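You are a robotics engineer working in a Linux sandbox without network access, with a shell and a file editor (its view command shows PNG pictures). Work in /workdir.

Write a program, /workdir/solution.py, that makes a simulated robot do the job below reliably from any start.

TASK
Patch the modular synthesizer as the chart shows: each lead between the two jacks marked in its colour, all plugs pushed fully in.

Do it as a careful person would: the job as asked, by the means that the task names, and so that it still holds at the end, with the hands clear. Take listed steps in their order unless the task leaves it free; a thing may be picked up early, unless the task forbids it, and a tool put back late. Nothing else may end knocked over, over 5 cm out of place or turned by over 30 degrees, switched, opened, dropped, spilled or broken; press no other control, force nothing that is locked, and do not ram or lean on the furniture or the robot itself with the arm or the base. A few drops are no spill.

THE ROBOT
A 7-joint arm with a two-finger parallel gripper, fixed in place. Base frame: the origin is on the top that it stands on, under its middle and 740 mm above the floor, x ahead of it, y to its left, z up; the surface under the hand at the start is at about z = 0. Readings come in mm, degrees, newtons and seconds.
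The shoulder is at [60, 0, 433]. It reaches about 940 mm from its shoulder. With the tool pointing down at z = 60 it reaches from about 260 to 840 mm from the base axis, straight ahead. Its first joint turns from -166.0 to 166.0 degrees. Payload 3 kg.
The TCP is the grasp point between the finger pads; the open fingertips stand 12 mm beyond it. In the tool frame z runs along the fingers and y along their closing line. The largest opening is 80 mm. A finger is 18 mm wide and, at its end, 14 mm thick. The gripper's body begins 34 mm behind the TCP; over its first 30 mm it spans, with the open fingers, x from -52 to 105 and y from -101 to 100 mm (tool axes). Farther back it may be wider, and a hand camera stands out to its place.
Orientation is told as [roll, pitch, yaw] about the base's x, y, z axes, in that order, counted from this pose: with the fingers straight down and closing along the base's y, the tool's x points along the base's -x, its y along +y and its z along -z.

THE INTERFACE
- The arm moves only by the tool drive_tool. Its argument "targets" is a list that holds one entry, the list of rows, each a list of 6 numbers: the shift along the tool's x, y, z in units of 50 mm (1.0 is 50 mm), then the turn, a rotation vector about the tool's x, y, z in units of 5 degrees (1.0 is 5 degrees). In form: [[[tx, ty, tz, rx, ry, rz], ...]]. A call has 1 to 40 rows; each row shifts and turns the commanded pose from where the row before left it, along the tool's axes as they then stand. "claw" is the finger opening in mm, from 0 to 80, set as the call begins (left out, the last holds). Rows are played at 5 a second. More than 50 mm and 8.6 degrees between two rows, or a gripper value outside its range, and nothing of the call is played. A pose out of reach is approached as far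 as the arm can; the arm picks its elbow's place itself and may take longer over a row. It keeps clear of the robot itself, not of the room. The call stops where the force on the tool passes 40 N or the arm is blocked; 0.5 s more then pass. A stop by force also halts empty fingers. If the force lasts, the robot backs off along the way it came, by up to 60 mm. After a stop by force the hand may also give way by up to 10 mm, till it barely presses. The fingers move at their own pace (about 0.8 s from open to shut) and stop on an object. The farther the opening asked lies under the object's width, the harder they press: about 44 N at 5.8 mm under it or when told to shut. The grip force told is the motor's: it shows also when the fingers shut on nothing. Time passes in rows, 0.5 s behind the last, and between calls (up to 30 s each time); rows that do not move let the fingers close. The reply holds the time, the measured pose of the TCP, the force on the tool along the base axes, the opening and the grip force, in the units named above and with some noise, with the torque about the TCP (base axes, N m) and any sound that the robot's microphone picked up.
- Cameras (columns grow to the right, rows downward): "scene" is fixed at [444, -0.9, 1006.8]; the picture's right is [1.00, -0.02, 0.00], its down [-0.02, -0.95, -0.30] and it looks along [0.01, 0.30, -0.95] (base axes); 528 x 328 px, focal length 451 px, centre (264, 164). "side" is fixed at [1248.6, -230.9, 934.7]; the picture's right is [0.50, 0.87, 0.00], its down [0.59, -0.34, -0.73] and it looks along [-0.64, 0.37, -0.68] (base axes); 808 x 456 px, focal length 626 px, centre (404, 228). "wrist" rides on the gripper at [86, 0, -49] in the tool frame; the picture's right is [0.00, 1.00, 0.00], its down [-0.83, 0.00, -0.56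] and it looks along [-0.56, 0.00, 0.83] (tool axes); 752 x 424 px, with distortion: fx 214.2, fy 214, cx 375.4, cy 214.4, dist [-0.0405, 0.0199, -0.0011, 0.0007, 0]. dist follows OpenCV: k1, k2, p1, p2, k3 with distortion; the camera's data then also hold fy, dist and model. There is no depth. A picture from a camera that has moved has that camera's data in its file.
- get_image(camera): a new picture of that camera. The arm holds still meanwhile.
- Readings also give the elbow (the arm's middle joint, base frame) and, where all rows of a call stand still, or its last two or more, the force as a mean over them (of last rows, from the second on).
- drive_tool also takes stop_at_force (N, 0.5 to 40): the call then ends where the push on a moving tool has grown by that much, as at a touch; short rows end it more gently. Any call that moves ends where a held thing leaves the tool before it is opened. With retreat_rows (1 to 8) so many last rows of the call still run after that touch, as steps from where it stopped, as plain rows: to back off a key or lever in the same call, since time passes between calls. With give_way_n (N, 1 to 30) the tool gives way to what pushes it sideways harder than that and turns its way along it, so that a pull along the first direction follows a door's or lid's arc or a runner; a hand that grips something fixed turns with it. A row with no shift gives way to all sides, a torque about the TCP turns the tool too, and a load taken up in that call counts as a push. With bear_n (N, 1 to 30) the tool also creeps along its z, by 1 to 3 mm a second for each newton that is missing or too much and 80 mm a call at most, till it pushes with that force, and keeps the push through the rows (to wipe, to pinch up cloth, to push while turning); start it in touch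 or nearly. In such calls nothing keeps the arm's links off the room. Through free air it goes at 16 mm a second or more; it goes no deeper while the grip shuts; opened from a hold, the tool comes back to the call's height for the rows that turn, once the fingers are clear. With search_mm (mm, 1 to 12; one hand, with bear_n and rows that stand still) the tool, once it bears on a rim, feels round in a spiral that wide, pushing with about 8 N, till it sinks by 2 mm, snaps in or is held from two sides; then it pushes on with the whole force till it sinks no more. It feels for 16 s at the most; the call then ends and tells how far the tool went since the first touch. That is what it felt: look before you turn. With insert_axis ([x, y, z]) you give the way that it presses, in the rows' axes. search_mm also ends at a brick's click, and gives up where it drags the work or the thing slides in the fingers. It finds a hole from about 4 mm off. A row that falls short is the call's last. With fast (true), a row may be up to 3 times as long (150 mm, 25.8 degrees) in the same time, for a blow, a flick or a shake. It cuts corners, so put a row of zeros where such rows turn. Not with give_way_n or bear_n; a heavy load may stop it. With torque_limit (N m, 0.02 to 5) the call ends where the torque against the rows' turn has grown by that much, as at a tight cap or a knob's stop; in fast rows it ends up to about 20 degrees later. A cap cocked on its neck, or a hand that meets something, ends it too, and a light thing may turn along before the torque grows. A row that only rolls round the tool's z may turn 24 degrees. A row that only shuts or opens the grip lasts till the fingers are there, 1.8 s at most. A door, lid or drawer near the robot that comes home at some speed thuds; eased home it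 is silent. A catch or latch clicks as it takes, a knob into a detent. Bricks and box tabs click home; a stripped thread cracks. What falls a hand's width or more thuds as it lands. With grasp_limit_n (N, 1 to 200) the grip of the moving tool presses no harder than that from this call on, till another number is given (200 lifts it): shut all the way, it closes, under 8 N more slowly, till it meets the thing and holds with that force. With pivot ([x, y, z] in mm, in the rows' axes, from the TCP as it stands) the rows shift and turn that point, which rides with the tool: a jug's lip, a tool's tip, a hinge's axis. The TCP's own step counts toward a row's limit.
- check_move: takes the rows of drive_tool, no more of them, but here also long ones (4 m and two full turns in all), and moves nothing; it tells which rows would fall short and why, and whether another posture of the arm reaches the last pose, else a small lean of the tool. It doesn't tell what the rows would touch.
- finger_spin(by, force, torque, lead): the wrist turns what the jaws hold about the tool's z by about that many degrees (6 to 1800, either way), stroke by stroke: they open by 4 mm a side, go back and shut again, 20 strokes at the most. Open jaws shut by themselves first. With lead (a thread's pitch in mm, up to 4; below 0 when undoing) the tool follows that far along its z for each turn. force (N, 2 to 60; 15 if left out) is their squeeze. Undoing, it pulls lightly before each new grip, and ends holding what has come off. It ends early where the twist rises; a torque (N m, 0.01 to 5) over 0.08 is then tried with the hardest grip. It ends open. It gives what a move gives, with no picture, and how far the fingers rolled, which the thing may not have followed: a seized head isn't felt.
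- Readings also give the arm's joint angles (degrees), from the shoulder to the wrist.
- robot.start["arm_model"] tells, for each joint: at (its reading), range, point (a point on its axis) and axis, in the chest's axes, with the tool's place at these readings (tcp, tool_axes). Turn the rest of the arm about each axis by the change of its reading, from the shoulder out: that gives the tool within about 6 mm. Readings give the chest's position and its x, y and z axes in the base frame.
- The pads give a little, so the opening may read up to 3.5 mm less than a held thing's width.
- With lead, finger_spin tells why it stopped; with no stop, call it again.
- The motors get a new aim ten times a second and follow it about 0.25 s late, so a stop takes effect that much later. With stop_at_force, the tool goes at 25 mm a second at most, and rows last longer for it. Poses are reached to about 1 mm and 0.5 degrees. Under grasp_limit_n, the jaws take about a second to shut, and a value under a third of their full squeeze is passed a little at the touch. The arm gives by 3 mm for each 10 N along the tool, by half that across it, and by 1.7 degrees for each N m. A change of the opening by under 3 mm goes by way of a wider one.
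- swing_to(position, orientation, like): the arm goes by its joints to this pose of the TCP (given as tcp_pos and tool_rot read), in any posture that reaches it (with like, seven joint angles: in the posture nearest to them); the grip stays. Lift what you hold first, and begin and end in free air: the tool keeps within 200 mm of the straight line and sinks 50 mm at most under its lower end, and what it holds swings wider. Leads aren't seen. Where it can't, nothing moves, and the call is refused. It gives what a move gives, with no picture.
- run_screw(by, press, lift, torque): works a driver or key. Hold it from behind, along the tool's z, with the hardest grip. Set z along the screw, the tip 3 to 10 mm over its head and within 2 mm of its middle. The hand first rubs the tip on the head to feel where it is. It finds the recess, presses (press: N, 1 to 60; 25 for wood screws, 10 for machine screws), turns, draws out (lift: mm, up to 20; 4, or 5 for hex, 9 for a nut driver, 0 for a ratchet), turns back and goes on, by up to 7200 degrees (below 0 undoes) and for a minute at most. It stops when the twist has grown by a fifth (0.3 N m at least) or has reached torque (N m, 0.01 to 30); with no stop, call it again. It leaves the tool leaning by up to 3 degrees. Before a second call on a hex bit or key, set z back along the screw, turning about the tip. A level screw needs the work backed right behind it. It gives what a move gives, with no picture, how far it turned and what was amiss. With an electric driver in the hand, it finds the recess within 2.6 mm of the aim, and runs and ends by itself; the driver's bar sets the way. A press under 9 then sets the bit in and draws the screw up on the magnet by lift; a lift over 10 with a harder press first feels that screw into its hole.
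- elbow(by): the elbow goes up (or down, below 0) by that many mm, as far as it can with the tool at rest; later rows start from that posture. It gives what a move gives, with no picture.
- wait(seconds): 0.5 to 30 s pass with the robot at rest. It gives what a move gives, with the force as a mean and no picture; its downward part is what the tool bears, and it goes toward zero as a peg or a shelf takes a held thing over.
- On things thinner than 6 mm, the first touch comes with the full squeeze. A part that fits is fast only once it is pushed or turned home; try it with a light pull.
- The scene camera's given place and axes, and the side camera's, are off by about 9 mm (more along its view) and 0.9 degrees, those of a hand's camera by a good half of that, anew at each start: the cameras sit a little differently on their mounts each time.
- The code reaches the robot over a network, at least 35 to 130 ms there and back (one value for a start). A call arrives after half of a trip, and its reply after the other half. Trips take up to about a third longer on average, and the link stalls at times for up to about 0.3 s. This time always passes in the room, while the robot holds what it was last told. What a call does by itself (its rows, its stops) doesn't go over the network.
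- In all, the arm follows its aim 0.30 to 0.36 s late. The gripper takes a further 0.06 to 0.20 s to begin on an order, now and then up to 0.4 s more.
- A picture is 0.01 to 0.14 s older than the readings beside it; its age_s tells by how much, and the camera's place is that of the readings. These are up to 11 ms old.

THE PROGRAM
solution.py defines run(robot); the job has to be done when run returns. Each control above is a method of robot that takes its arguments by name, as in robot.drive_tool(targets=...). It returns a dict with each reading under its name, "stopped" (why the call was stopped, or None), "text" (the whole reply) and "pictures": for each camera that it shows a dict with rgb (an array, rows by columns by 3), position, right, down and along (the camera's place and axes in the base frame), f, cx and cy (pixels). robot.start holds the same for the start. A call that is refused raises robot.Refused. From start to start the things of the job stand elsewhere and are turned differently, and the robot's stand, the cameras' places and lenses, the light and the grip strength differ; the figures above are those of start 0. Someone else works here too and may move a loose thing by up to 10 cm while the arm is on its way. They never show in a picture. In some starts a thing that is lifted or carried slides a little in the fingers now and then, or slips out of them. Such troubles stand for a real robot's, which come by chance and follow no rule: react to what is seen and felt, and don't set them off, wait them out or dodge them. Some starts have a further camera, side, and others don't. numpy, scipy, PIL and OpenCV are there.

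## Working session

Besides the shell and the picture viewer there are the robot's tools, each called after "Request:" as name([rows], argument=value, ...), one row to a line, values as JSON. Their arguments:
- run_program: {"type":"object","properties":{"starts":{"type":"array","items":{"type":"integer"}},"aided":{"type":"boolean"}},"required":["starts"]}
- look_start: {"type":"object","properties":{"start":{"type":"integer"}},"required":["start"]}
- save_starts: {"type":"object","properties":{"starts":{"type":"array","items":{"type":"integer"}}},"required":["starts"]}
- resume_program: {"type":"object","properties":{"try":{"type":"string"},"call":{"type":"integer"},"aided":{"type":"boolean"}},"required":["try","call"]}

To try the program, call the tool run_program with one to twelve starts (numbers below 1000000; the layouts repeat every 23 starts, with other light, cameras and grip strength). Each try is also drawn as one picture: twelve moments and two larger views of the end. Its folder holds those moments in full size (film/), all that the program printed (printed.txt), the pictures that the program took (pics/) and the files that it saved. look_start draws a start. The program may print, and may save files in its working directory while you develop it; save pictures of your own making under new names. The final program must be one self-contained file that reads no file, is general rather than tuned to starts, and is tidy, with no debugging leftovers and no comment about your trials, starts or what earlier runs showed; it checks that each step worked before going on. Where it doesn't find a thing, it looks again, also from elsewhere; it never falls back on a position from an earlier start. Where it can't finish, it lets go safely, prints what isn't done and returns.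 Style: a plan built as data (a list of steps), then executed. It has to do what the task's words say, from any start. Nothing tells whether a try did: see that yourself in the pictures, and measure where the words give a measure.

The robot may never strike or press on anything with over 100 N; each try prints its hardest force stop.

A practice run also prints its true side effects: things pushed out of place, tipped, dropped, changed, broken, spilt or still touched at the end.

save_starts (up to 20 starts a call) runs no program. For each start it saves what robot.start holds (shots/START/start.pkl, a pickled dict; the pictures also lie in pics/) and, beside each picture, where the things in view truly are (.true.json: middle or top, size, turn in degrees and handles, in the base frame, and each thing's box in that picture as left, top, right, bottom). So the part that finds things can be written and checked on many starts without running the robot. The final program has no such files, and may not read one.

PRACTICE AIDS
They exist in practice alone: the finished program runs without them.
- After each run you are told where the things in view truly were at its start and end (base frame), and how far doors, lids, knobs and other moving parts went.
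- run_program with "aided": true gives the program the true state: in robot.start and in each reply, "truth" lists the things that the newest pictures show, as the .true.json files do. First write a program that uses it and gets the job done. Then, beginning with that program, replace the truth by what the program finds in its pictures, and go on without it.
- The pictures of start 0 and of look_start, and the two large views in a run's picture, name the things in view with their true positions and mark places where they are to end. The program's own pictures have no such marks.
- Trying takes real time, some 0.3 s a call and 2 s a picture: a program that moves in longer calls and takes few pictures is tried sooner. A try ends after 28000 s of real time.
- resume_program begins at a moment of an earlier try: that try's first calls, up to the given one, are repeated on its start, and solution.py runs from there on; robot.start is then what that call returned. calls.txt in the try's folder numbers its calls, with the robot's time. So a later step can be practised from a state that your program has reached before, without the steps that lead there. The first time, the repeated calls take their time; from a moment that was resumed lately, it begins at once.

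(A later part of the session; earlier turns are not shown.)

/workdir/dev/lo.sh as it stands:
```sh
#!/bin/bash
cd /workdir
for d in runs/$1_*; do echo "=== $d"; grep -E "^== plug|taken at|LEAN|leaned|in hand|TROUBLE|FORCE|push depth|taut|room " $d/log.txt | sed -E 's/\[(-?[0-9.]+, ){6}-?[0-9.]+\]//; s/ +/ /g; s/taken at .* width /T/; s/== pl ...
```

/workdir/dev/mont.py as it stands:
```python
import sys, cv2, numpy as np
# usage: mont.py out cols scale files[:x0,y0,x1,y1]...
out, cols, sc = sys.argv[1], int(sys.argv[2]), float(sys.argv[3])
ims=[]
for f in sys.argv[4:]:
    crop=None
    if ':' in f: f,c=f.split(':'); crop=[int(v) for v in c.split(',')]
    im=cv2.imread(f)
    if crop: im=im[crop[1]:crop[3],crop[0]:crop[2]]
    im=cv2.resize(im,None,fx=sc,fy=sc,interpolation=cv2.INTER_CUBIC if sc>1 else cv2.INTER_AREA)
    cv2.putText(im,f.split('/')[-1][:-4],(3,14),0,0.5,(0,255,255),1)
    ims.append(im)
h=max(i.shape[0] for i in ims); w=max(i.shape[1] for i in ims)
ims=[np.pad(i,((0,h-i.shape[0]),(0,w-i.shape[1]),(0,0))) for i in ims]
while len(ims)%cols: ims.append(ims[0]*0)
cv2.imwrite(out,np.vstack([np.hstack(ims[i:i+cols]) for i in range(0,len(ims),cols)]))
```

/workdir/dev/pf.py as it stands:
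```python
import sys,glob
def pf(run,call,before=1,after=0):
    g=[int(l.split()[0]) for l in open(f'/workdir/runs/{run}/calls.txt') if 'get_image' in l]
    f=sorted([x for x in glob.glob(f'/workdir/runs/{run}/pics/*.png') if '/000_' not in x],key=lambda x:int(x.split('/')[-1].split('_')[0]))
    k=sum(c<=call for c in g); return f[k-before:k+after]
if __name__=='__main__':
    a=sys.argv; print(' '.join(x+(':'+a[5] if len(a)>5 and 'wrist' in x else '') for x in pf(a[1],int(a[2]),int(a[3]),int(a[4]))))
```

```bash
cd /workdir; dev/lo.sh 055; grep -A22 "plug the yellow lead into jack 3" runs/055_start316/log.txt | sed -E 's/\[(-?[0-9.]+, ){6}-?[0-9.]+\]//; s/ +/ /g' | grep -v "^ ->" | cut -c1-130 | tail -14;  grep -B8 "not where it was" runs/055_start316/log.txt | sed -E 's/ +/ /g' | cut -c1-150
```

```text
=== runs/055_start13
 T5.4
yellow 1 !plug cannot be c105 T8.5 T8.7 M0.95 -0.2 P14.8
yellow 3 T8.0 LO L2.8 T8.6 M0.92 -3. P16.3 room 1.3 P21.2
red 4 T8.1 M0.83 1. P16.8 room 4.2 P21.8
red 7 T8.2 LO FORCE STOP 306 40N {'stop_at_force': 2.5} L2. T8.8 M0.92 -9.7 P11.2 room -0.3 P14.9
blue 2 T8.5 M0.91 1.2 P15.2 room 4.4 P15.4
blue 5 T8.1 LO L2.7 T8.4 M0.85 -0.3 P15.9 room 4.2 P19.5
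green 6 T8.3 T8.2 M0.92 0.5 P16.2 room 3.6 P19.2
green 8 T8.2 LO L2.7 T8.8 M0.69 -16. FORCE STOP 587 40N {'stop_at_force': 7} !tip did not fi c612 T8.3 LO L2.6 T2.4 M0.80 -8.1 !plug has shift c665 T8.6 LO L3.3 T0.1 !fingers missed c709 T8.6 T8.8 LO L2.6 T0.2 !fingers missed c766 T8.5 T8.4 LO L3.5 T0.0 !fingers missed c825 T8.6 T8.6 LO L2.6 T8.2 M0.90 -4.9 P12.4 room 3.1 P14.5

=== runs/055_start14

yellow 1 T8.5 T8.2 M0.97 2. P14.7
blue 2 !plug cannot be c112 T8.2 T8.4 M0.91 0.1 P13.1 P13.2 T8.3 M0.95 -0.6 P11.4 P11.8 T8.3 M0.95 0.8 M0.94 -0.4 P14.7
blue 5 T8.6 T8.4 LO L3.7 T8.0 M0.91 -2.4 P17.1 room 0.8 P21.9
yellow 3 T8.4 LO L2.5 T8.0 M0.93 -3.8 P14.5 room 2.0 P16.0
green 6 T8.2 M0.97 5.4 P15.0
green 8 T8.1 LO L2.2 T8.4 M0.83 -15.9 !tip did not fi c567 T8.3 LO L1.1 T8.8 M0.91 -7.7 P10.7 room 2.2 P13.2
red 4 T8.4 M0.92 -0.2 P15.1
red 7 T8.4 LO L3.2 T8.7 M0.84 -15.9 !tip did not fi c793 T8.3 LO L3.3 T2.2 M0.98 -7. !plug has shift c847 T8.2 LO L2.4 T8.5 M0.78 -16. P5.5 room -0.4 P14.8 T0.0 !fingers missed c966 T8.6 LO L1.5 T8.5 M0.93 5.2 P15.1

=== runs/055_start316
 T6.2 !hand was stopp c80 T2.6 !arm fell short c114
yellow 1 T8.3 !synthesizer is c191 T8.6 !synthesizer is c256 T8.3 M0.95 0.5 P14.8
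blue 2 T8.3 M0.93 0.2 P16.8
blue 5 !plug cannot be c396 T8.3 T8.3 LO L3.2 T8.5 M0.91 -1.8 P16.8 room 1.5 P22.3
yellow 3 T8.1 LO L2. T8.6 M0.94 -2.7 P11.7 P13.9
green 6 T8.3 M0.86 -0.1 P14.2
green 8 T8.6 LO L2. T8.6 M0.89 -3.1 P15.9 room 1.5 P20.4
red 4 T8.6 M0.89 -0.7 P17.8 room 2.8 P20.9
red 7 !plug cannot be c696 T8.6 T8.3 LO L1.9 T8.8 M0.94 -11.4 P10.1 room -1.1 P15.4

 [close] est-true [-0.8 0.8 -0.4] tilt est 90.0 true 90
 taken at [1.4 0.7 0.1] z 14.6 width 8.1
 untwist [312.4 82.9 95.1] 802.3
 spot [ -42. -293.] 18 0 260 cost 23
 LEAN OVER [289.8 -4.7 0. ] -86.2534263510951
 caged at [ 1.3 -0.5 0.2] 8.1
 leaned [-0.6 1. 2. ] [ 0.6 0.6 -0.4]
 taken at [ 0.6 0.8 -0.2] z 15.0 width 8.6
 side 8 clear 5.1 bend -15
 local [-1.6 -0.4 -0.4] 0.73
 in hand: match 0.94 tip moved [-2.7 0.6] 8.5
 [held] est-true [-0.1 0.9 0.2] tilt est 0.6 true 2
 peck 0.0 0.0 [-0.4 -0.4 0.4] depth 7.4 [3.2 2.4 1.7]
 push depth 11.7 snap 3 [ 0.5 -1.2 0.6] 8.6
 taken at [ 0.5 -0.1 -0.6] z 15.1 width 8.3
 spot [ -52. -308.] 60 -90 305 cost 33
 side 52 clear 4.2 bend 16
 NO local None 0.00
 side 52 clear 4.2 bend 16
 NO local None 0.00
 side 52 clear 4.2 bend 16
 NO local None 0.00
 TROUBLE the synthesizer is not where it was [69.4, -8.2, -31.3, 165.0, 50.3, 53.6, -152.1] t=310 call=191
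--
 taken at [-0.3 0.3 -1.7] z 15.0 width 8.6
 spot [ -52. -308.] 60 -90 305 cost 33
 side 52 clear 4.5 bend 20
 NO local None 0.00
 side 52 clear 4.5 bend 20
 NO local None 0.00
 side 52 clear 4.5 bend 20
 NO local None 0.00
 TROUBLE the synthesizer is not where it was [93.6, -11.6, -58.6, 165.6, 46.8, 52.3, -151.0] t=404 call=256
```

```bash
cd /workdir && python3 dev/mont.py v/a.png 2 0.85 $(python3 dev/pf.py 055_start316 190 3 0) $(python3 dev/pf.py 055_start316 255 3 0 | cut -d' ' -f1); grep "synth moved" runs/055_start316/log.txt; grep -n "side 5\|side 6\|side 4" runs/055_start316/log.txt | head; grep -n "synth moved" runs/055_start316/log.txt | cut -d: -f1 | tr '\n' ' '
```

```text
  synth moved [ -2.4 -17.5  -7.4] 0.69
51:  side 52 clear 4.2 bend 16
53:  side 52 clear 4.2 bend 16
55:  side 52 clear 4.2 bend 16
63:  side 52 clear 4.5 bend 20
65:  side 52 clear 4.5 bend 20
67:  side 52 clear 4.5 bend 20
75:  side 48 clear 3.2 bend 13
24 
```

View /workdir/v/a.png

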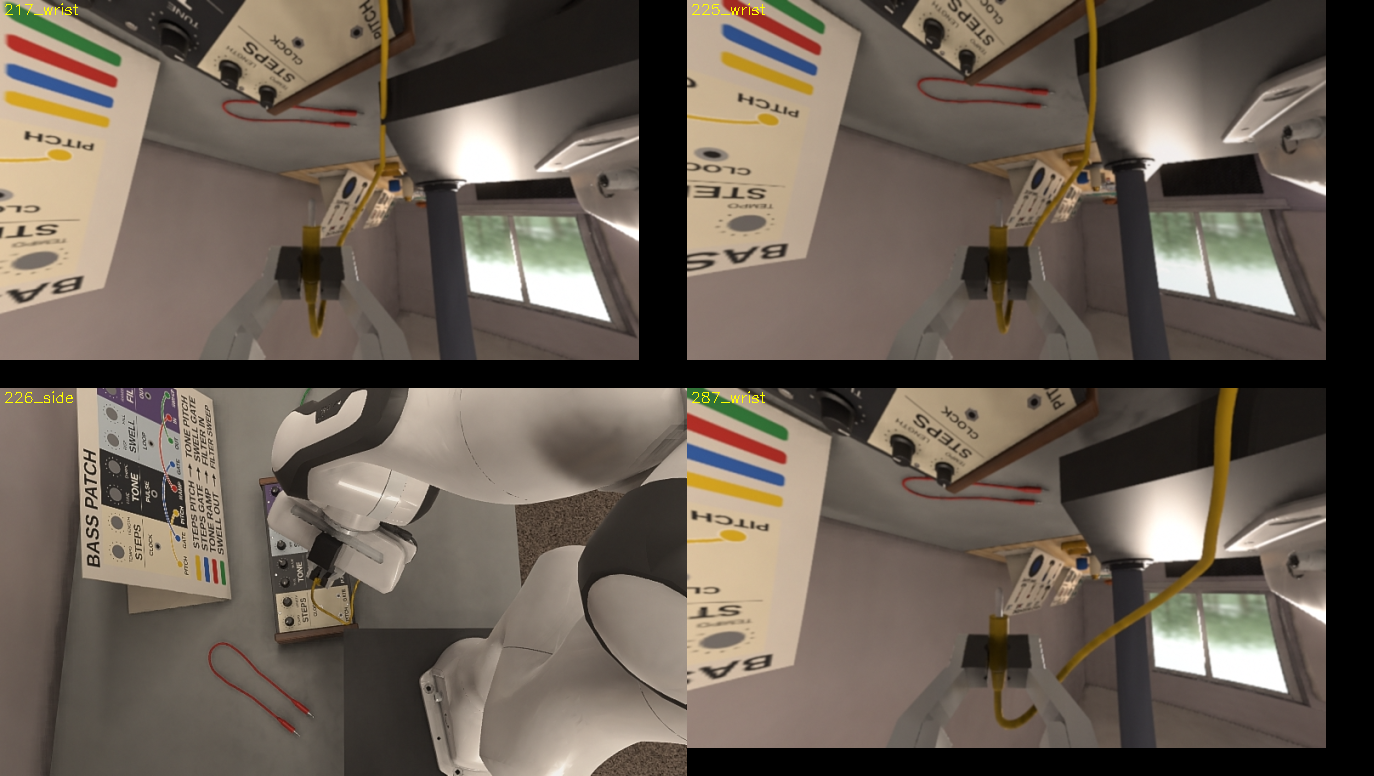

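```bash
cd /workdir && wc -l src/* && cat src/k*.py
```

```text
    75 src/a_head.py
   212 src/b_arm.py
   114 src/c_cam.py
   145 src/d_panel.py
    50 src/dbg.py
    92 src/e_plug.py
   144 src/f_map.py
   205 src/g_room.py
   231 src/h_hand.py
   210 src/i_eyes.py
   216 src/j_leads.py
   216 src/k_jack.py
   366 src/l_job.py
  2276 total
# ---------------------------------------------------------------- at a jack

HELD_WAY = np.array([np.cos(np.radians(LEAN)), 0.0, np.sin(np.radians(LEAN))])
WELL_HELD = Plug(HOLD_BEHIND * HELD_WAY + (-7.2, 0.0, 7.5), HELD_WAY)       # in tool axes, after a leaning grasp
SEATED_GAP = 4.8        # the most by which a plug that is fully in seems to stand off the panel


class Socket:
    """The hand's work at one jack. `held` is the plug in tool axes."""

    def __init__(self, eyes, colour, jack, held=WELL_HELD):
        self.eyes, self.hand, self.bench = eyes, eyes.hand, eyes.bench
        self.colour, self.jack, self.held = colour, jack, held
        self.place, self.heading = self.bench.jack(jack), self.bench.front

    def pose(self, depth, ahead=0.0, aside=0.0, heading=None):
        """Pose that holds the plug upright with its tip so deep in the jack, or that far off it."""
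        heading = self.heading if heading is None else heading
        tilt = -heading_of(self.held.way[::-2]) + 0.6 * np.degrees(ahead / (HOLD_BEHIND + TIP_LENGTH))
        tip = self.place - depth * UP + ahead * toward(heading) + aside * toward(heading + 90)
        return aimed(tip, heading, tilt, self.held.behind(-TIP_LENGTH))

    def depth(self):
        return self.place[2] - self.hand.pose.to_base(self.held.behind(-TIP_LENGTH))[2]

    def sides(self):
        """The headings from which the hand has room at the jack, the best first."""
        costs = {}
        for turn in range(-60, 73, 4):
            pose = self.pose(TIP_LENGTH, heading=self.bench.front + turn)
            room = self.bench.clearance(pose, 14)
            if pose.bend > LEAST_BEND - 15 and 228 < pose.stretch < WRIST_FAR and room > -1.5:
                costs[pose.heading] = (abs(turn) + 2 * lack(pose.bend, LEAST_BEND + 3) + 1.5 * lack(pose.stretch, 250)
                                       + 5 * lack(room, 4))
        return sorted(costs, key=costs.get)

    def hover(self, opening):
        """Goes over the jack, turned as for plugging in."""
        hand, bench = self.hand, self.bench
        self.place = bench.jack(self.jack)
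        sides = self.sides()
        for heading in sides[:1]:
            before = aimed(self.place + 40 * toward(heading) + 105 * UP, heading, -15)
            hand.travel(bench.raised_clear(before.eased(), 30, 15), opening, 150)
            hand.untwist()
        for self.heading in sides:
            over, seated = self.pose(-65), self.pose(TIP_LENGTH, ahead=-3)
            if hand.can_reach(opening or 10, over, seated.drawn_back(50), seated.shifted(-8 * UP)):
                note('  side %.0f' % wrapped(self.heading - self.bench.front), 'clear %.1f' % self.bench.clearance(seated, 14), 'bend %.0f' % seated.bend)  #D
                hand.travel(over, opening)
                return
        raise Trouble("the hand cannot get at the jack")

    def sight(self, opening=None):
        """Hovers over the jack and measures it from there. Returns the picture."""
        for rise in (0, 40, 80):
            self.hover(opening)
            if rise:
                self.hand.go(self.hand.pose.shifted(rise * UP).eased(), 20, rest=1)
            picture = self.eyes.snap()
            jacks = self.eyes.jacks_in(picture)
            if jacks is not None and length(jacks[self.jack] - self.place) < 15:
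                self.place = jacks[self.jack]
                return picture
        raise Trouble("the synthesizer is not where it was")

    def slide_in(self, depth):
        """Comes in along the fingers till the plug's tip is at this depth."""
        hand, pose = self.hand, self.pose(depth)
        if not (hand.go(pose.drawn_back(45), 15) and hand.go(pose, 5, stop_at_force=8)):
            raise Trouble("something is in the way before the jack")

    def bring_plug(self):
        self.held = self.eyes.plug_in_hand(self.sight(), self.colour, self.held)
        self.slide_in(-7)

    def peck(self, ahead, aside):
        """Sets the tip down this far off the jack. Returns how deep it got."""
        hand, above = self.hand, self.pose(-3, ahead, aside)
        for _ in range(3):
            if not hand.go(above, 4, rest=1, stop_at_force=8):
                raise Trouble("something is in the way over the jack")
            if abs(hand.pose.at - above.at)[:2].max() < 0.6:
                break
        e = hand.pose.at - above.at  #D
        hand.go(hand.pose.shifted(-12 * UP), 0.6, stop_at_force=7)
        note('  peck %.1f %.1f' % (ahead, aside), e, 'depth %.1f' % self.depth(), hand.force)  #D
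        return self.depth()

    def feel_for_hole(self):
        """Pecks at the jack and, if need be, round it, till the tip sinks in. A dip tells of the hole's rim."""
        spots = [(1.8 * row + 0.9 * (column % 2), 1.4 * column) for row in range(5, -6, -1) for column in (0, -1, 1)]
        depths, middle = {}, (0, 0)
        for _ in range(19):
            narrowness = 3 if middle == (0, 0) else 1.3
            spot = min(set(spots) - set(depths), key=lambda spot: length(np.subtract(spot, middle) * (1, narrowness)))
            depths[spot] = self.peck(*spot)
            if depths[spot] > 5.5:
                return
            if depths[spot] > np.median(list(depths.values())) + 1:
                middle = spot
            self.hand.go(self.hand.pose.shifted((depths[spot] + 3) * UP))
        raise Trouble("the tip did not find the hole")

    def push(self):
        self.hand.go(self.hand.pose.shifted((self.depth() - TIP_LENGTH - 5.5) * UP), 1, stop_at_force=17)
        note('  push depth %.1f' % self.depth(), 'snap', self.hand.snaps, self.hand.force, self.hand.opening)  #D

    def grip_higher(self, by):
        higher = self.hand.pose.shifted(by * UP)
        self.held = Plug(self.held.behind(-by), self.held.way)
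        self.hand.grip(14)
        self.hand.go(higher, rest=1)
        self.hand.grip(0)

    def push_home(self):
        """Pushes the plug in; again from a higher grip if the fingers may have met the panel or a cord on it."""
        hand, snaps = self.hand, self.hand.snaps
        self.push()
        room = hand.pose.at[2] - fingertips_at(self.place, self.place[2], 0, hand.pose.tilt).at[2]
        fingers_low = room < 2 * CORD_RADIUS + 0.5
        if fingers_low:
            note('  room %.1f' % room)  #D
            self.grip_higher(lack(self.depth(), TIP_LENGTH) + 6 - room)
        if fingers_low or self.depth() < TIP_LENGTH - 1.2:
            self.push()
        if hand.snaps > snaps:
            self.bench.snapped.add(self.jack)

    def pull_out(self):
        """Draws the plug out till its tip is just over the panel, and looks how it is held."""
        self.hand.go(self.hand.pose.shifted((self.depth() + 8) * UP), 2, stop_at_force=25)
        self.held = self.eyes.plug_in_hand(self.eyes.snap(), self.colour, self.held)

    def grip_at(self, depth):
        """Shuts the fingers on the plug as it stands in the jack, about so deep."""
        self.held = WELL_HELD
        self.hand.go(self.pose(depth), 2, rest=1, stop_at_force=8)
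        self.hand.shut_on(Grasp(self.colour, replace(self.hand.pose, tilt=LEAN), 16, self.heading,
                                Plug(self.place, -UP)))

    def comb(self, *spots):
        """Draws the tip over the panel through these spots by the jack, to push a cord out of the way."""
        hand = self.hand
        poses = [self.pose(-0.6).shifted(ahead * toward(self.heading) + aside * toward(self.heading + 90))
                 for ahead, aside in spots]
        hand.follow(through([hand.pose, poses[0].shifted(9 * UP), *poses], 3), stop_at_force=3.5)
        note('  comb', spots, length(hand.pose.at - poses[-1].at))  #D
        hand.go(hand.pose.shifted(16 * UP), 5)
        hand.go(self.pose(-16), 5, stop_at_force=4)

    def drape_back(self):
        """Lifts the cord off the panel and lets it down behind the jacks."""
        hand, bench = self.hand, self.bench
        for back, rise, tilt in ((0, 60, hand.pose.tilt), (0, 230, -15), (85, 180, -15), (70, 90, -15)):
            pose = aimed(self.place - back * toward(bench.front) + rise * UP, self.heading, tilt).eased()
            if bench.clearance(pose, 10) > 8 and hand.can_reach(10, pose):
                hand.travel(pose)
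        note('  draped')  #D
        self.bring_plug()

    def leave(self):
        """Lets go of the plug and backs off."""
        self.hand.release(15)
        self.hand.go(self.hand.pose.drawn_back(50), 12)
        self.bench.plugged.add(self.jack)
        self.bench.update()

    def plug_in(self):
        """Brings the held plug to the jack and pushes it in till it snaps. A cord under it keeps it from that."""
        hand = self.hand
        remedies = [partial(self.comb, (26, 0), (0, -9), (-20, 0)), self.drape_back,
                    partial(self.comb, (-16, 0), (0, 9), (45, 0)), self.drape_back, None]
        self.bring_plug()
        for clear_jack in remedies:
            snaps = hand.snaps
            self.feel_for_hole()
            self.push_home()
            if hand.snaps > snaps or not clear_jack:
                break
            hand.release(14)
            self.grip_at(TIP_LENGTH - 2 * CORD_RADIUS)
            self.pull_out()
            clear_jack()
        self.leave()
        if TRUTH: self.eyes.gap_at(self.eyes.snap(), self.colour, self.place); compare(self, self.colour, Plug(self.place, -UP), 'in')  #D
        if hand.snaps <= snaps and np.isnan(self.eyes.gap_at(self.eyes.snap(), self.colour, self.place)):
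            self.bench.plugged.remove(self.jack)
            raise Trouble("the plug did not stay in the jack")

    def take_standing_plug(self, gap=0.0):
        self.bench.plugged.discard(self.jack)
        self.bench.update()
        self.held = WELL_HELD
        try:
            self.sight(16)
            self.slide_in(TIP_LENGTH - gap)
            self.grip_at(TIP_LENGTH - gap)
        except Trouble:
            self.leave()
            raise

    def press_again(self, gap):
        note('  PRESS AGAIN', self.jack, gap)  #D
        self.take_standing_plug(gap)
        self.push_home()
        self.leave()

    def unplug(self):
        """Takes the plug out and up; False if another cord comes along."""
        self.take_standing_plug()
        self.bench.snapped.discard(self.jack)
        self.pull_out()
        return self.hand.opening < 9.7 and self.hand.go(self.hand.pose.shifted(220 * UP).eased(), 5, stop_at_force=2.5)
```

```bash
cd /workdir && cat src/l_job.py
```

```text
# ---------------------------------------------------------------- the job

class Patcher:
    """The steps that handle the leads. Each looks, acts and looks again until it has worked."""

    def __init__(self, robot):
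        self.bench = Bench()
        self.hand = Hand(robot, self.bench)
        self.eyes = Eyes(self.hand)
        self.left_at = {}           # colour: where a loose plug of that lead was left
        self.jams = []              # spots at which a cord has jammed under the case
        self.made_way = []          # each lead that has been moved for another's sake, and that other
        self.touches_stand = False  # whether a cord lies against the robot's stand
        self.unplugged = []         # jacks whose plug has been taken out again

    def find_plugs(self, colour):
        if FORCES: note('  forces', *FORCES); FORCES.clear()  #D
        points = self.bench.table.lead(colour)
        plugs = self.eyes.find_plugs(colour, self.left_at.get(colour, np.median(points, 0) if len(points) else None))
        note(COLOURS[colour], 'open', self.bench.open_jacks(colour), [(self.bench.synth.from_base(p.shoulder).astype(int).tolist(), round(wrapped(p.heading - self.bench.front)), round(p.pitch)) for p in plugs], clock(self), draw(self, plugs))  #D
        self.hand.untwist()
        return plugs

    def put_down(self):
        """Puts the held lead where a plug of it is easy to pick up."""
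        colour = self.hand.holding.colour
        self.left_at[colour] = (lay_out if self.bench.anchor(colour) is None else stretch_out)(self.hand)

    def let_go(self):
        """Frees the hand after a trouble, putting down what it still holds."""
        hand = self.hand
        if hand.holding and hand.opening > 0.4:
            try:
                if hand.pose.at[2] < PANEL_Z + 65:
                    hand.go(hand.pose.shifted(25 * UP), 3, stop_at_force=20)
                self.put_down()
            except Trouble as trouble:  #D
                note('  TROUBLE in let_go', trouble); hand.set_down()  #D
            except Trouble:
                hand.set_down()
        else:
            hand.release(max(hand.opening + 4, 16) if hand.opening < 70 else 80)
            with suppress(Trouble):
                hand.go(hand.pose.drawn_back(30), 10, stop_at_force=10)

    def persist(self, colour, attempt, times):
        """Repeats an attempt on a lead until it returns True."""
        reason = "it keeps lying badly"
        for _ in range(times):
            try:
                if attempt(self.find_plugs(colour)):
                    return
            except Trouble as trouble:
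                troubled(self, trouble)  #D
                reason = str(trouble)
                print(f"Setback with the {COLOURS[colour]} lead: {reason}.")
                self.let_go()
                self.eyes.check_synth()
        raise Trouble(reason)

    def is_caught(self, colour):
        return self.bench.catch(colour, self.hand.pose.at) is not None

    def risk_of_pull(self, colour, plug):
        """The risk in pulling a lead from under the case by this plug; it grows with each jam at that spot."""
        catch = self.bench.catch(colour, plug.behind(15))
        if catch is None:
            return 0
        return ((catch.past_corner > 0) + 2 * catch.may_jam
                + 4 * sum(length(catch.spot - spot) < 20 for spot in self.jams))

    def clean_grasp(self, colour, plugs):
        """A grasp on a loose plug, or else on the cord as near to one as may be, that takes nothing else along."""
        def from_end(place):
            return min((length(place[0] - plug.shoulder) for plug in plugs), default=0)

        bench = self.bench
        cord = [(point, heading, None) for point, heading in sorted(bench.table.cord(colour), key=from_end)
                if bench.off_case(point) > 10]
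        if bench.anchor(colour) is not None:
            cord = [(point, heading + 180 * ((plug.shoulder - point) @ toward(heading) < 0), None)
                    for point, heading, _ in cord for plug in plugs
                    if length(point - plug.shoulder) < 110 and len(self.hand.failed) < 2]
        ends = sorted(lying_apart(plugs), key=partial(self.risk_of_pull, colour))
        ends = places_on(ends, PULL_PLACES if self.is_caught(colour) else (15, 7, 22))
        return (self.hand.any_grasp(colour, ends, (0, 20)) or self.hand.any_grasp(colour, cord, (0, 20))
                or self.hand.any_grasp(colour, ends + cord, (35, 48)))

    def lay_anew(self, grasp):
        """Takes a lead, draws it from under the case if need be, and puts it down in the open."""
        catch = self.bench.catch(grasp.colour, grasp.pose.at)
        self.hand.take(grasp)
        if catch and not draw_out(self.hand, catch, 60 if self.jams else 40):
            self.jams.append(catch.spot)
            raise Trouble("the cord jams under the case")
        self.put_down()
        if catch:
            self.eyes.check_synth()

    def grasp_on_neighbour(self, colour):
        """A grasp on another loose lead that lies on or right beside this one on the table."""
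        bench, points = self.bench, self.bench.table.lead(colour)
        lead = cKDTree(points[bench.off_case(points) > 0])
        neighbours = [other for other in bench.patch if other != colour and bench.open_jacks(other)
                      and self.made_way.count((other, colour)) < 2
                      and lead.query(bench.table.lead(other))[0].min(initial=np.inf) < 20]
        grasp = first(self.clean_grasp(other, self.eyes.loose_plugs(other)) for other in neighbours)
        if grasp:
            self.made_way.append((grasp.colour, colour))
        return grasp

    def grasp_aloft(self, colour, plugs):
        """A grasp on a lead whose loose end lies on the case or hangs from it, clear of other cords."""
        def is_apart(place):
            return length((others - place[0])[others[:, 2] > place[0][2] - 12, :2]).min(initial=np.inf) > 13

        bench = self.bench
        cords = self.eyes.trace_cords(bench.synth.to_base((0, -60, 0)))
        others = np.vstack(cords[:colour] + cords[colour + 1:])
        places = list(filter(is_apart, places_on(plugs) + bench.places_aloft(cords, colour)))
        note('  ALOFT', draw3(self.bench, cords, [p[0] for p in places]))  #D
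        return self.hand.any_grasp(colour, places, litter=np.inf)

    def rearrange(self, colour, plugs):
        """Does the simplest thing that gets a lead to lie better."""
        hand, bench, anchor = self.hand, self.bench, self.bench.anchor(colour)
        socket = None if anchor is None else Socket(self.eyes, colour, anchor)
        seems_flat = anchor is None and plugs and sum(bench.off_case(bench.table.lead(colour)) == 0) < 150
        if grasp := (self.clean_grasp(colour, plugs) or self.grasp_on_neighbour(colour)
                     or not seems_flat and self.grasp_aloft(colour, plugs)):
            self.lay_anew(grasp)
        elif socket and socket.sides() and self.unplugged.count(anchor) < 2:
            note('  UNPLUG', anchor)  #D
            self.unplugged.append(anchor)
            if socket.unplug():
                self.left_at[colour] = trail_toward(hand, anchor)
            socket.plug_in()
        elif grasp := first(hand.any_grasp(colour, places_on(plugs), litter=litter) for litter in (50, 110, np.inf)):
            self.lay_anew(grasp)
        elif stroke := find_stroke(hand, colour):
            rake(hand, *stroke)
        elif grasp := seems_flat and self.grasp_aloft(colour, plugs):
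            self.lay_anew(grasp)
        else:
            hand.failed.clear()
            raise Trouble("the lead cannot be taken anywhere")

    def free(self, colour):
        """Gets a lead out from under the case."""
        def attempt(plugs):
            if not self.is_caught(colour):
                return True
            self.rearrange(colour, plugs)
            return False

        self.persist(colour, attempt, 9)

    def push_back(self, most_shift, most_turn):
        """If the case has been dragged so far along with a cord, pushes it back by its sides."""
        def push(side):
            spot, way = synth.to_base(spots[side]), inward[side]
            note('  PUSH', spots[side], shifts[side])  #D
            return sweep(self.hand, [spot - 20 * way, spot - 8 * way], (26, 42, 54), 25, (shifts[side] + 6) * way)

        bench, useless = self.bench, []
        spots = np.array([(x, y, 0) for x in range(-120, 121, 60) for y in (-83, 83)] + [(-168, 0, 0), (168, 0, 0)])
        for _ in range(8):
            if not bench.has_moved(most_shift, most_turn):
                return
            self.hand.untwist()
            synth = bench.synth
            inward = np.array([-Catch(spot).outward for spot in spots]) @ synth.axes
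            shifts = ((bench.home.to_base(spots) - synth.to_base(spots)) * inward).sum(1)
            shifts[useless] = 0
            side = next((side for side in np.argsort(-shifts) if shifts[side] > 12 and push(side)), None)
            if side is None:
                break
            self.eyes.check_synth()
            if bench.synth is synth:
                useless.append(side)
        raise Trouble("the fingers cannot push it far enough")

    def plugging_grasp(self, colour, plugs):
        """A leaning grasp on one of the plugs, or an upright one if a half plugged lead keeps lying badly."""
        bench = self.bench
        choices = [(LEAN, LEAN - 4)]
        if bench.anchor(colour) is not None and sum(tried == colour for tried, _ in bench.tried) >= 2:
            choices.append((0, 18, -12))
        if FORCE_UPRIGHT and bench.anchor(colour) is not None: choices = [(0, 18, -12)]  #D
        return first(self.hand.plug_grasp(colour, plug, leans) for leans in choices for plug in plugs)

    def pick_up(self, colour, grasp):
        """Takes a plug so that it can be plugged in. Returns it in tool axes."""
        grasp = self.plugging_grasp(colour, [self.eyes.close_look(colour, grasp)])
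        if grasp is None:
            raise Trouble("the plug cannot be picked up as it lies")
        held = grasp.plug.in_tool(self.hand.take(grasp))
        if grasp.lean < LEAN / 2:
            lean_over(self.hand)
            return WELL_HELD
        return Plug(held.shoulder * (1, 0, 1), held.way * (1, 0, 1) / length(held.way[::2]))

    def can_stay(self, colour, plug, jack):
        """Whether a plug may be left lying while its lead's other plug goes to this jack."""
        bench = self.bench
        return (length(level(plug.shoulder - bench.jack(jack))) < 300
                and bench.awkwardness(level(plug.shoulder)[None], level(plug.way)[None], colour)[0] < 60
                and not any(bench.table.overlap(other, colour) > 1 for other in bench.patch if other != colour))

    def plug(self, colour, jack):
        """Plugs a loose end of a lead into a jack."""
        def attempt(plugs):
            nonlocal missed
            staying = [plug for plug in plugs if len(plugs) == 2 and self.can_stay(colour, plug, jack)][:1]
            in_turn = sorted(lying_apart(plugs), key=lambda plug: plug in staying)
            grasp = None if missed or self.is_caught(colour) else self.plugging_grasp(colour, in_turn)
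            missed = grasp is not None
            if grasp is None:
                self.rearrange(colour, plugs)
                return False
            held = self.pick_up(colour, grasp)
            missed = False
            if staying and grasp.plug not in staying:
                self.left_at[colour] = staying[0].shoulder
                carry_past(self.hand, staying[0], jack)
            elif self.bench.anchor(colour) is None:
                self.left_at[colour] = trail_toward(self.hand, jack)
            Socket(self.eyes, colour, jack, held).plug_in()
            return True

        missed = False              # whether the last try at picking a plug up has failed
        self.persist(colour, attempt, 9)

    def clear_stand(self):
        """Sweeps cords that have come to lie against the robot's stand round to the back of the panel."""
        bench, stand = self.bench, cKDTree(STAND)
        root = min((bench.jack(jack) for jacks in bench.patch.values() for jack in jacks), key=stand.query)
        distance, nearest = stand.query(root)
        if distance > CORD_LENGTH / 2:
            return
        turns = np.sign(wrapped(heading_of(STAND[nearest] - root) - bench.front)) * np.linspace(0, 215, 16)
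        for radius in (None, 45, 70, 35, 60):
            if radius and not sweep(self.hand, root + radius * toward(bench.front + turns), (23, 43, 65), 4):
                continue
            cords = np.vstack(self.eyes.trace_cords(root))
            self.touches_stand = sum(stand.query(cords[length((cords - root)[:, :2]) > 12])[0] < 11) > 3
            note('  STAND', stand.query(cords)[0].min(initial=999).round(), self.touches_stand, draw3(bench, [cords]))  #D
            if not self.touches_stand:
                return
        raise Trouble("a cord keeps falling against it")

    def count_unseated(self):
        """How many of the plugs are not fully in, going by their sounds."""
        return max(len(self.bench.plugged) - self.hand.snaps, 0)

    def inspect(self):
        """Looks at every plug from the front, notes those that are gone, and plans to press those not fully in."""
        bench, eyes = self.bench, self.eyes
        pictures = eyes.look_at(bench.synth, [((x, -205, 175), -90 + x / 6, -22) for x in (120, 40, -40, -90)])
        views = [(picture, places) for picture in pictures if (places := eyes.jacks_in(picture)) is not None]
        if len(views) < 2:
            raise Trouble("the panel does not show")
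        colours = {jack: colour for colour, jacks in bench.patch.items() for jack in jacks}
        gaps = {jack: [eyes.gap_at(picture, colours[jack], places[jack]) for picture, places in views]
                for jack in colours}
        note('INSPECT', {j: np.round(g, 1).tolist() for j, g in sorted(gaps.items())}, 'snaps', self.hand.snaps)  #D
        gaps = {jack: np.nanmedian(seen) for jack, seen in gaps.items() if np.isfinite(seen).any()}
        bench.plugged = set(gaps) if self.count_unseated() else bench.plugged | set(gaps)
        bench.update()
        doubtful = sorted(gaps, key=lambda jack: (jack in bench.snapped, -gaps[jack]))[:self.count_unseated()]
        return [Step(f"press the plug in jack {jack + 1} home", Socket(eyes, colours[jack], jack).press_again, (gap,))
                for jack, gap in gaps.items() if gap > SEATED_GAP or jack in doubtful]

    def upper_first(self):
        """The colours: a lead before those that lie under it, and else those before the synthesizer first."""
        def cost(colours):
            return sum(under[sooner, later] + 0.5 * (remote[sooner] > remote[later])
                       for sooner, later in combinations(colours, 2))

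        table, before = self.bench.table, self.bench.synth.to_base((-40, -230, 0))
        under = {(lower, upper): table.overlap(upper, lower) for lower, upper in permutations(self.bench.patch, 2)}
        remote = {colour: length(table.lead(colour) - before).min(initial=1000) for colour in self.bench.patch}
        return min(permutations(self.bench.patch), key=cost)

    def plan_freeing(self):
        return [Step(f"free the {COLOURS[colour]} lead from under the case", self.free, (colour,))
                for colour in self.upper_first() if self.is_caught(colour)]

    def plan_plugging(self):
        """Lead by lead; but a jack that the hand reaches across its right neighbour comes before that one."""
        def is_reached_from_right(jack):
            return any(wrapped(heading - bench.front) > 10
                       for heading in Socket(self.eyes, wanted[jack], jack).sides()[:1])

        def first_for(jack):
            return first_for(jack - 1) if jack - 1 in early and jack - 1 not in order else jack

        bench, order = self.bench, []
        wanted = {jack: colour for colour in self.upper_first() for jack in bench.open_jacks(colour)}
        early = set(filter(is_reached_from_right, wanted))
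        while left := [jack for jack in wanted if jack not in order]:
            second_ends = [jack for done in order[::-1] for jack in left if wanted[jack] == wanted[done]]
            order.append(first_for(([jack for jack in second_ends if first_for(jack) == jack] + second_ends + left)[0]))
        note('order', order)  #D
        return [Step(f"plug the {COLOURS[wanted[jack]]} lead into jack {jack + 1}", self.plug, (wanted[jack], jack))
                for jack in order]

    def left_undone(self):
        bench = self.bench
        if not bench.patch:
            return ["no lead is plugged in"]
        return ([f"the {COLOURS[colour]} lead is not in jack {jack + 1}"
                 for colour in bench.patch for jack in bench.open_jacks(colour)]
                + ["a plug has not snapped home"] * self.count_unseated()
                + ["a cord lies against the robot's stand"] * int(self.touches_stand)
                + ["the synthesizer is out of its place"] * int(bench.has_moved(50, 30)))

    def plan_round(self):
        """One go at all that is left undone."""
        return [Step("find the leads", self.eyes.survey),
                Step("see which leads are caught under the case", self.plan_freeing),
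                Step("put the synthesizer back", self.push_back, (30, 18)),
                Step("choose the order of the jacks", self.plan_plugging),
                Step("put the synthesizer back", self.push_back, (45, 27)),
                Step("clear the robot's stand", self.clear_stand),
                Step("check the plugs", self.inspect)] if self.left_undone() else []


@dataclass(frozen=True)
class Step:
    """A part of the plan. Its action may return further steps, which are then taken next."""
    name: str
    action: Callable
    arguments: tuple = ()
    vital: bool = False


def execute(plan):
    """Takes the steps in turn; gives up if a vital one fails or the synthesizer is lost from sight."""
    while plan:
        step, *plan = plan
        try:
            note('==', step.name)  #D
            plan = (step.action(*step.arguments) or []) + plan
        except Trouble as trouble:
            note('FAILED', step.name, trouble)  #D
            print(f"Could not {step.name}: {trouble}.")
            if step.vital or isinstance(trouble, Lost):
                return


def run(robot):
    patcher = Patcher(robot)
    STATE.append(patcher)  #D
    eyes = patcher.eyes
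    plan = [Step("find the synthesizer", eyes.find_synth, vital=True),
            Step("find the chart", eyes.find_chart, vital=True),
            Step("measure the panel", eyes.calibrate, vital=True),
            Step("read the chart", eyes.read_chart, vital=True),
            Step("patch the leads", patcher.plan_round),
            Step("patch what is left", patcher.plan_round),
            Step("patch what is still left", patcher.plan_round),
            Step("take the hand clear", patcher.hand.go_home)]
    execute(plan)
    undone = patcher.left_undone()
    print(f"Not done: {'; '.join(undone)}." if undone else "All leads are patched.")
```

```bash
cd /workdir && cat src/a_head.py src/b_arm.py
```

```text
"""Patches the modular synthesizer as its chart shows, with the wrist camera and by touch.

Lengths are in mm, angles in degrees, forces in newtons; places are in the base frame.
"""
from contextlib import suppress
from dataclasses import dataclass, replace
from functools import cached_property, partial
from itertools import combinations, permutations, product
from typing import Callable

import cv2
import numpy as np
from scipy import ndimage
from scipy.optimize import least_squares, minimize
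from scipy.sparse.csgraph import dijkstra
from scipy.spatial import cKDTree
from scipy.spatial.transform import Rotation

UP = np.array([0.0, 0.0, 1.0])


class Trouble(Exception):
    """A step did not work out."""


class Lost(Trouble):
    """The synthesizer cannot be found, so the hand cannot safely work near it."""


def first(results):
    """The first result that is not None."""
    return next(filter(None, results), None)


def toward(heading):
    """Level unit vector with this heading."""
    angle = np.radians(heading)
    return np.moveaxis(np.array([np.cos(angle), np.sin(angle), 0 * angle]), 0, -1)


def heading_of(vector):
    return float(np.degrees(np.arctan2(vector[1], vector[0])))


def wrapped(angle):
    return (angle + 180) % 360 - 180


def length(vector):
    return np.linalg.norm(vector, axis=-1)


def level(point, z=0.0):
    return np.array([point[0], point[1], z], float)


@dataclass(frozen=True)
class Frame:
    """Place of a thing on the table: x runs to its right and y to its back."""
    x: float
    y: float
    yaw: float
    z: float = 0.0

    @cached_property
    def axes(self):
        return np.array([toward(self.yaw), toward(self.yaw + 90), UP])

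    def to_base(self, points):
        return np.asarray(points, float) @ self.axes + [self.x, self.y, self.z]

    def from_base(self, points):
        return (np.asarray(points, float) - [self.x, self.y, self.z]) @ self.axes.T


# ---------------------------------------------------------------- the arm

SHOULDER = np.array([60.0, 0.0, 433.0])
UPPER_ARM, FOREARM, FOREARM_CROOK = 326.6, 392.8, 12.1
WRIST_BACK, WRIST_ASIDE, WRIST_BULGE, WRIST_RADIUS = 207.0, 88.0, 82.0, 72.0
WRIST_NEAR, WRIST_FAR = 240.0, 690.0        # easy distances of the wrist from the shoulder
LEAST_BEND = -27.0                          # of the wrist, a little short of the joint's stop
CAMERA_IN_TOOL = np.array([86.0, 0.0, -49.0])


def azimuth(point):
    return heading_of(point - SHOULDER)


def posture(at, along):
    """For a tool at this place that points this way: the wrist's distance from the shoulder, and its bend."""
    flange = at - WRIST_BACK * along - SHOULDER
    ahead, aside = (flange * along).sum(-1), length(np.cross(flange, along)) - WRIST_ASIDE
    stretch = np.hypot(ahead, aside)
    cos = (stretch ** 2 + FOREARM ** 2 - UPPER_ARM ** 2) / (2 * stretch * FOREARM)
    return stretch, np.degrees(np.arctan2(aside, ahead) - np.arccos(np.clip(cos, -1, 1))) - FOREARM_CROOK


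def wrist_balls(at, along):
    """For a tool at this place that points this way: the middles of the wrist and of the bulge on its left."""
    flange = at - WRIST_BACK * along
    left = np.cross(along, SHOULDER - flange)
    left /= length(left)[..., None]
    middle = flange + WRIST_ASIDE * np.cross(left, along)
    return np.array([middle, middle + WRIST_BULGE * left])


@dataclass(frozen=True, eq=False)
class Pose:
    """Tool pose: the camera's side faces `heading`, and `tilt` lifts that side."""
    at: np.ndarray
    heading: float
    tilt: float

    @cached_property
    def axes(self):
        ahead = toward(self.heading)
        cos, sin = np.cos(np.radians(self.tilt)), np.sin(np.radians(self.tilt))
        return np.column_stack([cos * ahead + sin * UP, toward(self.heading - 90), sin * ahead - cos * UP])

    @property
    def wrist(self):
        return wrist_balls(self.at, self.axes[:, 2])

    @cached_property
    def stretch(self):
        return posture(self.at, self.axes[:, 2])[0]

    @property
    def bend(self):
        return posture(self.at, self.axes[:, 2])[1]

    def shifted(self, by):
        return replace(self, at=self.at + by)

    def drawn_back(self, distance):
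        return self.shifted(-distance * self.axes[:, 2])

    def to_base(self, point):
        return self.at + self.axes @ point

    def eased(self, near=WRIST_NEAR, far=WRIST_FAR):
        """This pose, moved toward or away from the robot until it is in easy reach."""
        pose, outward = self, toward(azimuth(self.at))
        for _ in range(40):
            missing = np.clip(pose.stretch, near, far) - pose.stretch
            if abs(missing) < 0.5:
                break
            pose = pose.shifted(missing * outward)
        return pose

    def reaching_out(self):
        """This pose, moved away from the robot until the upper arm leans forward."""
        pose, outward = self, toward(azimuth(self.at))
        while length(pose.wrist[0] - SHOULDER - 120 * outward - 304 * UP) < FOREARM or pose.stretch < 270:
            pose = pose.shifted(5 * outward)
        return pose.eased()


def aimed(point, heading, tilt, by=(0.0, 0.0, 0.0)):
    """Pose that puts the tool's point `by` on `point`, the heading counted in the last joint's range."""
    at = point - Pose(point, heading, tilt).axes @ by
    least = azimuth(at) + 45
    return Pose(at, (heading - least) % 360 + least, tilt)


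def between(start, end, part):
    return Pose(start.at + part * (end.at - start.at), start.heading + part * (end.heading - start.heading),
                start.tilt + part * (end.tilt - start.tilt))


def line(start, end, step=40.0):
    """Poses on the straight way from start to end."""
    turn = np.hypot(end.heading - start.heading, end.tilt - start.tilt)
    count = int(max(length(end.at - start.at) / step, turn / 7)) + 1
    return [between(start, end, part) for part in np.arange(1, count + 1) / count]


def through(poses, step):
    """Poses on the straight ways from each of these to the next."""
    return [pose for start, end in zip(poses, poses[1:]) for pose in line(start, end, step)]


def curve(start, end, step=40.0):
    """Poses from start to end that go round the robot and stay in reach."""
    near = min(WRIST_NEAR, start.stretch, end.stretch)
    far = max(WRIST_FAR, start.stretch, end.stretch)
    here, there = (np.array([azimuth(p.at), length(level(p.at - SHOULDER)), p.at[2]]) for p in (start, end))
    poses = line(start, end, step)
    bent = []
    for index, pose in enumerate(poses, 1):
        angle, radius, z = here + (there - here) * index / len(poses)
        bent.append(replace(pose, at=level(SHOULDER, z) + radius * toward(angle)).eased(near, far))
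    return bent


class Arm:
    """Drives the tool through poses and keeps the latest readings."""

    def __init__(self, robot):
        self.robot = robot
        self.snaps = 0              # plugs heard to snap in, less those heard to pop out
        self.read(robot.start)

    def read(self, reply):
        at = np.array(reply["tcp_pos"], float)
        self.axes = Rotation.from_euler("xyz", reply["tool_rot"], degrees=True).as_matrix() * [-1, 1, -1]
        self.joints = reply["joint angles"]
        rough = azimuth(at) + 180 - self.joints[6]
        heading = rough + wrapped(heading_of(self.axes[:, 1]) + 90 - rough)
        self.pose = Pose(at, heading, heading_of([-self.axes[2, 2], self.axes[2, 0]]))
        self.opening = reply["grip_width"]
        self.clock = reply["clock"]  #D
        self.force = np.array(reply.get("mean force", reply["wrist_force"]), float)
        self.stopped = reply.get("stopped")
        heard = str(reply.get("heard", ""))
        self.snaps += heard.count("snap") - heard.count("pop")

    def order(self, control, **arguments):
        try:
            self.read(control(**arguments))
        except self.robot.Refused as refusal:
            raise Trouble(f"the robot refused a move ({refusal})") from None

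    def rows(self, poses, shift=48.0, turn=8.3):
        rows, at, axes = [], self.pose.at, self.axes
        for pose in poses:
            spin = Rotation.from_matrix(axes.T @ pose.axes).as_rotvec(degrees=True)
            count = int(max(length(pose.at - at) / shift, length(spin) / turn)) + 1
            for _ in range(count):
                rows.append(np.r_[(pose.at - at) @ axes / 50, spin / 5] / count)
                axes = axes @ Rotation.from_rotvec(spin / count, degrees=True).as_matrix()
            at = pose.at
        return np.array(rows).tolist()

    def reaches(self, poses):
        """Whether the arm can follow these poses from where it stands."""
        poses = poses[::-(len(poses) // 40 + 1)][::-1]
        try:
            return not self.robot.check_move(targets=[self.rows(poses, 1000, 170)]).get("would fall short")
        except self.robot.Refused:
            return False

    def follow(self, poses, rest=0, **options):
        """Goes through the poses; False if something stopped the tool on the way."""
        rows = self.rows(poses) + [[0.0] * 6] * rest
        for done in range(0, len(rows), 40):
            self.order(self.robot.drive_tool, targets=[rows[done:done + 40]], **options)
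            if self.stopped:
                if 'stop_at_force' not in options: note('   stopped:', self.stopped, self.force)  #D
                return False
        if length(self.pose.at - poses[-1].at) > 12:
            raise Trouble("the arm fell short of a pose")
        return True

    def go(self, pose, step=40.0, **options):
        return self.follow(line(self.pose, pose, step), **options)

    def grip(self, opening):
        self.order(self.robot.drive_tool, targets=[[[0.0] * 6] * 5], claw=opening)

    def is_twisted(self):
        return abs(self.joints[0]) > 145 or abs(self.joints[2]) > 70 or abs(self.joints[4]) > 80

    def swing(self, goal):
        """Goes to a pose by the joints, in short stages, so that the elbow ends on top and the forearm untwisted.

        Returns whether it got there.
        """
        angle, start, joints = azimuth(goal.at), self.pose, np.array(self.joints)
        change = np.array([angle, 5, 0, 140, 0, goal.bend, angle + 180 - goal.heading]) - joints
        for part in np.linspace(0, 1, int(abs(change).max() / 45) + 2)[1:]:
            pose = between(start, goal, part).eased(min(start.stretch, WRIST_NEAR))
            turn = Rotation.from_matrix(pose.axes * [-1, 1, -1]).as_euler("xyz", degrees=True)
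            try:
                self.read(self.robot.swing_to(position=pose.at.tolist(), orientation=turn.tolist(),
                                              like=(joints + part * change).tolist()))
            except self.robot.Refused as refusal:  #D
                note('  SWING refused', pose.at, str(refusal)[:100]); return False  #D
            except self.robot.Refused:
                return False
            note('   ->', self.joints, self.stopped, self.clock)  #D
            if self.stopped:
                raise Trouble(f"the hand was stopped on its way ({self.stopped})")
        return True
```

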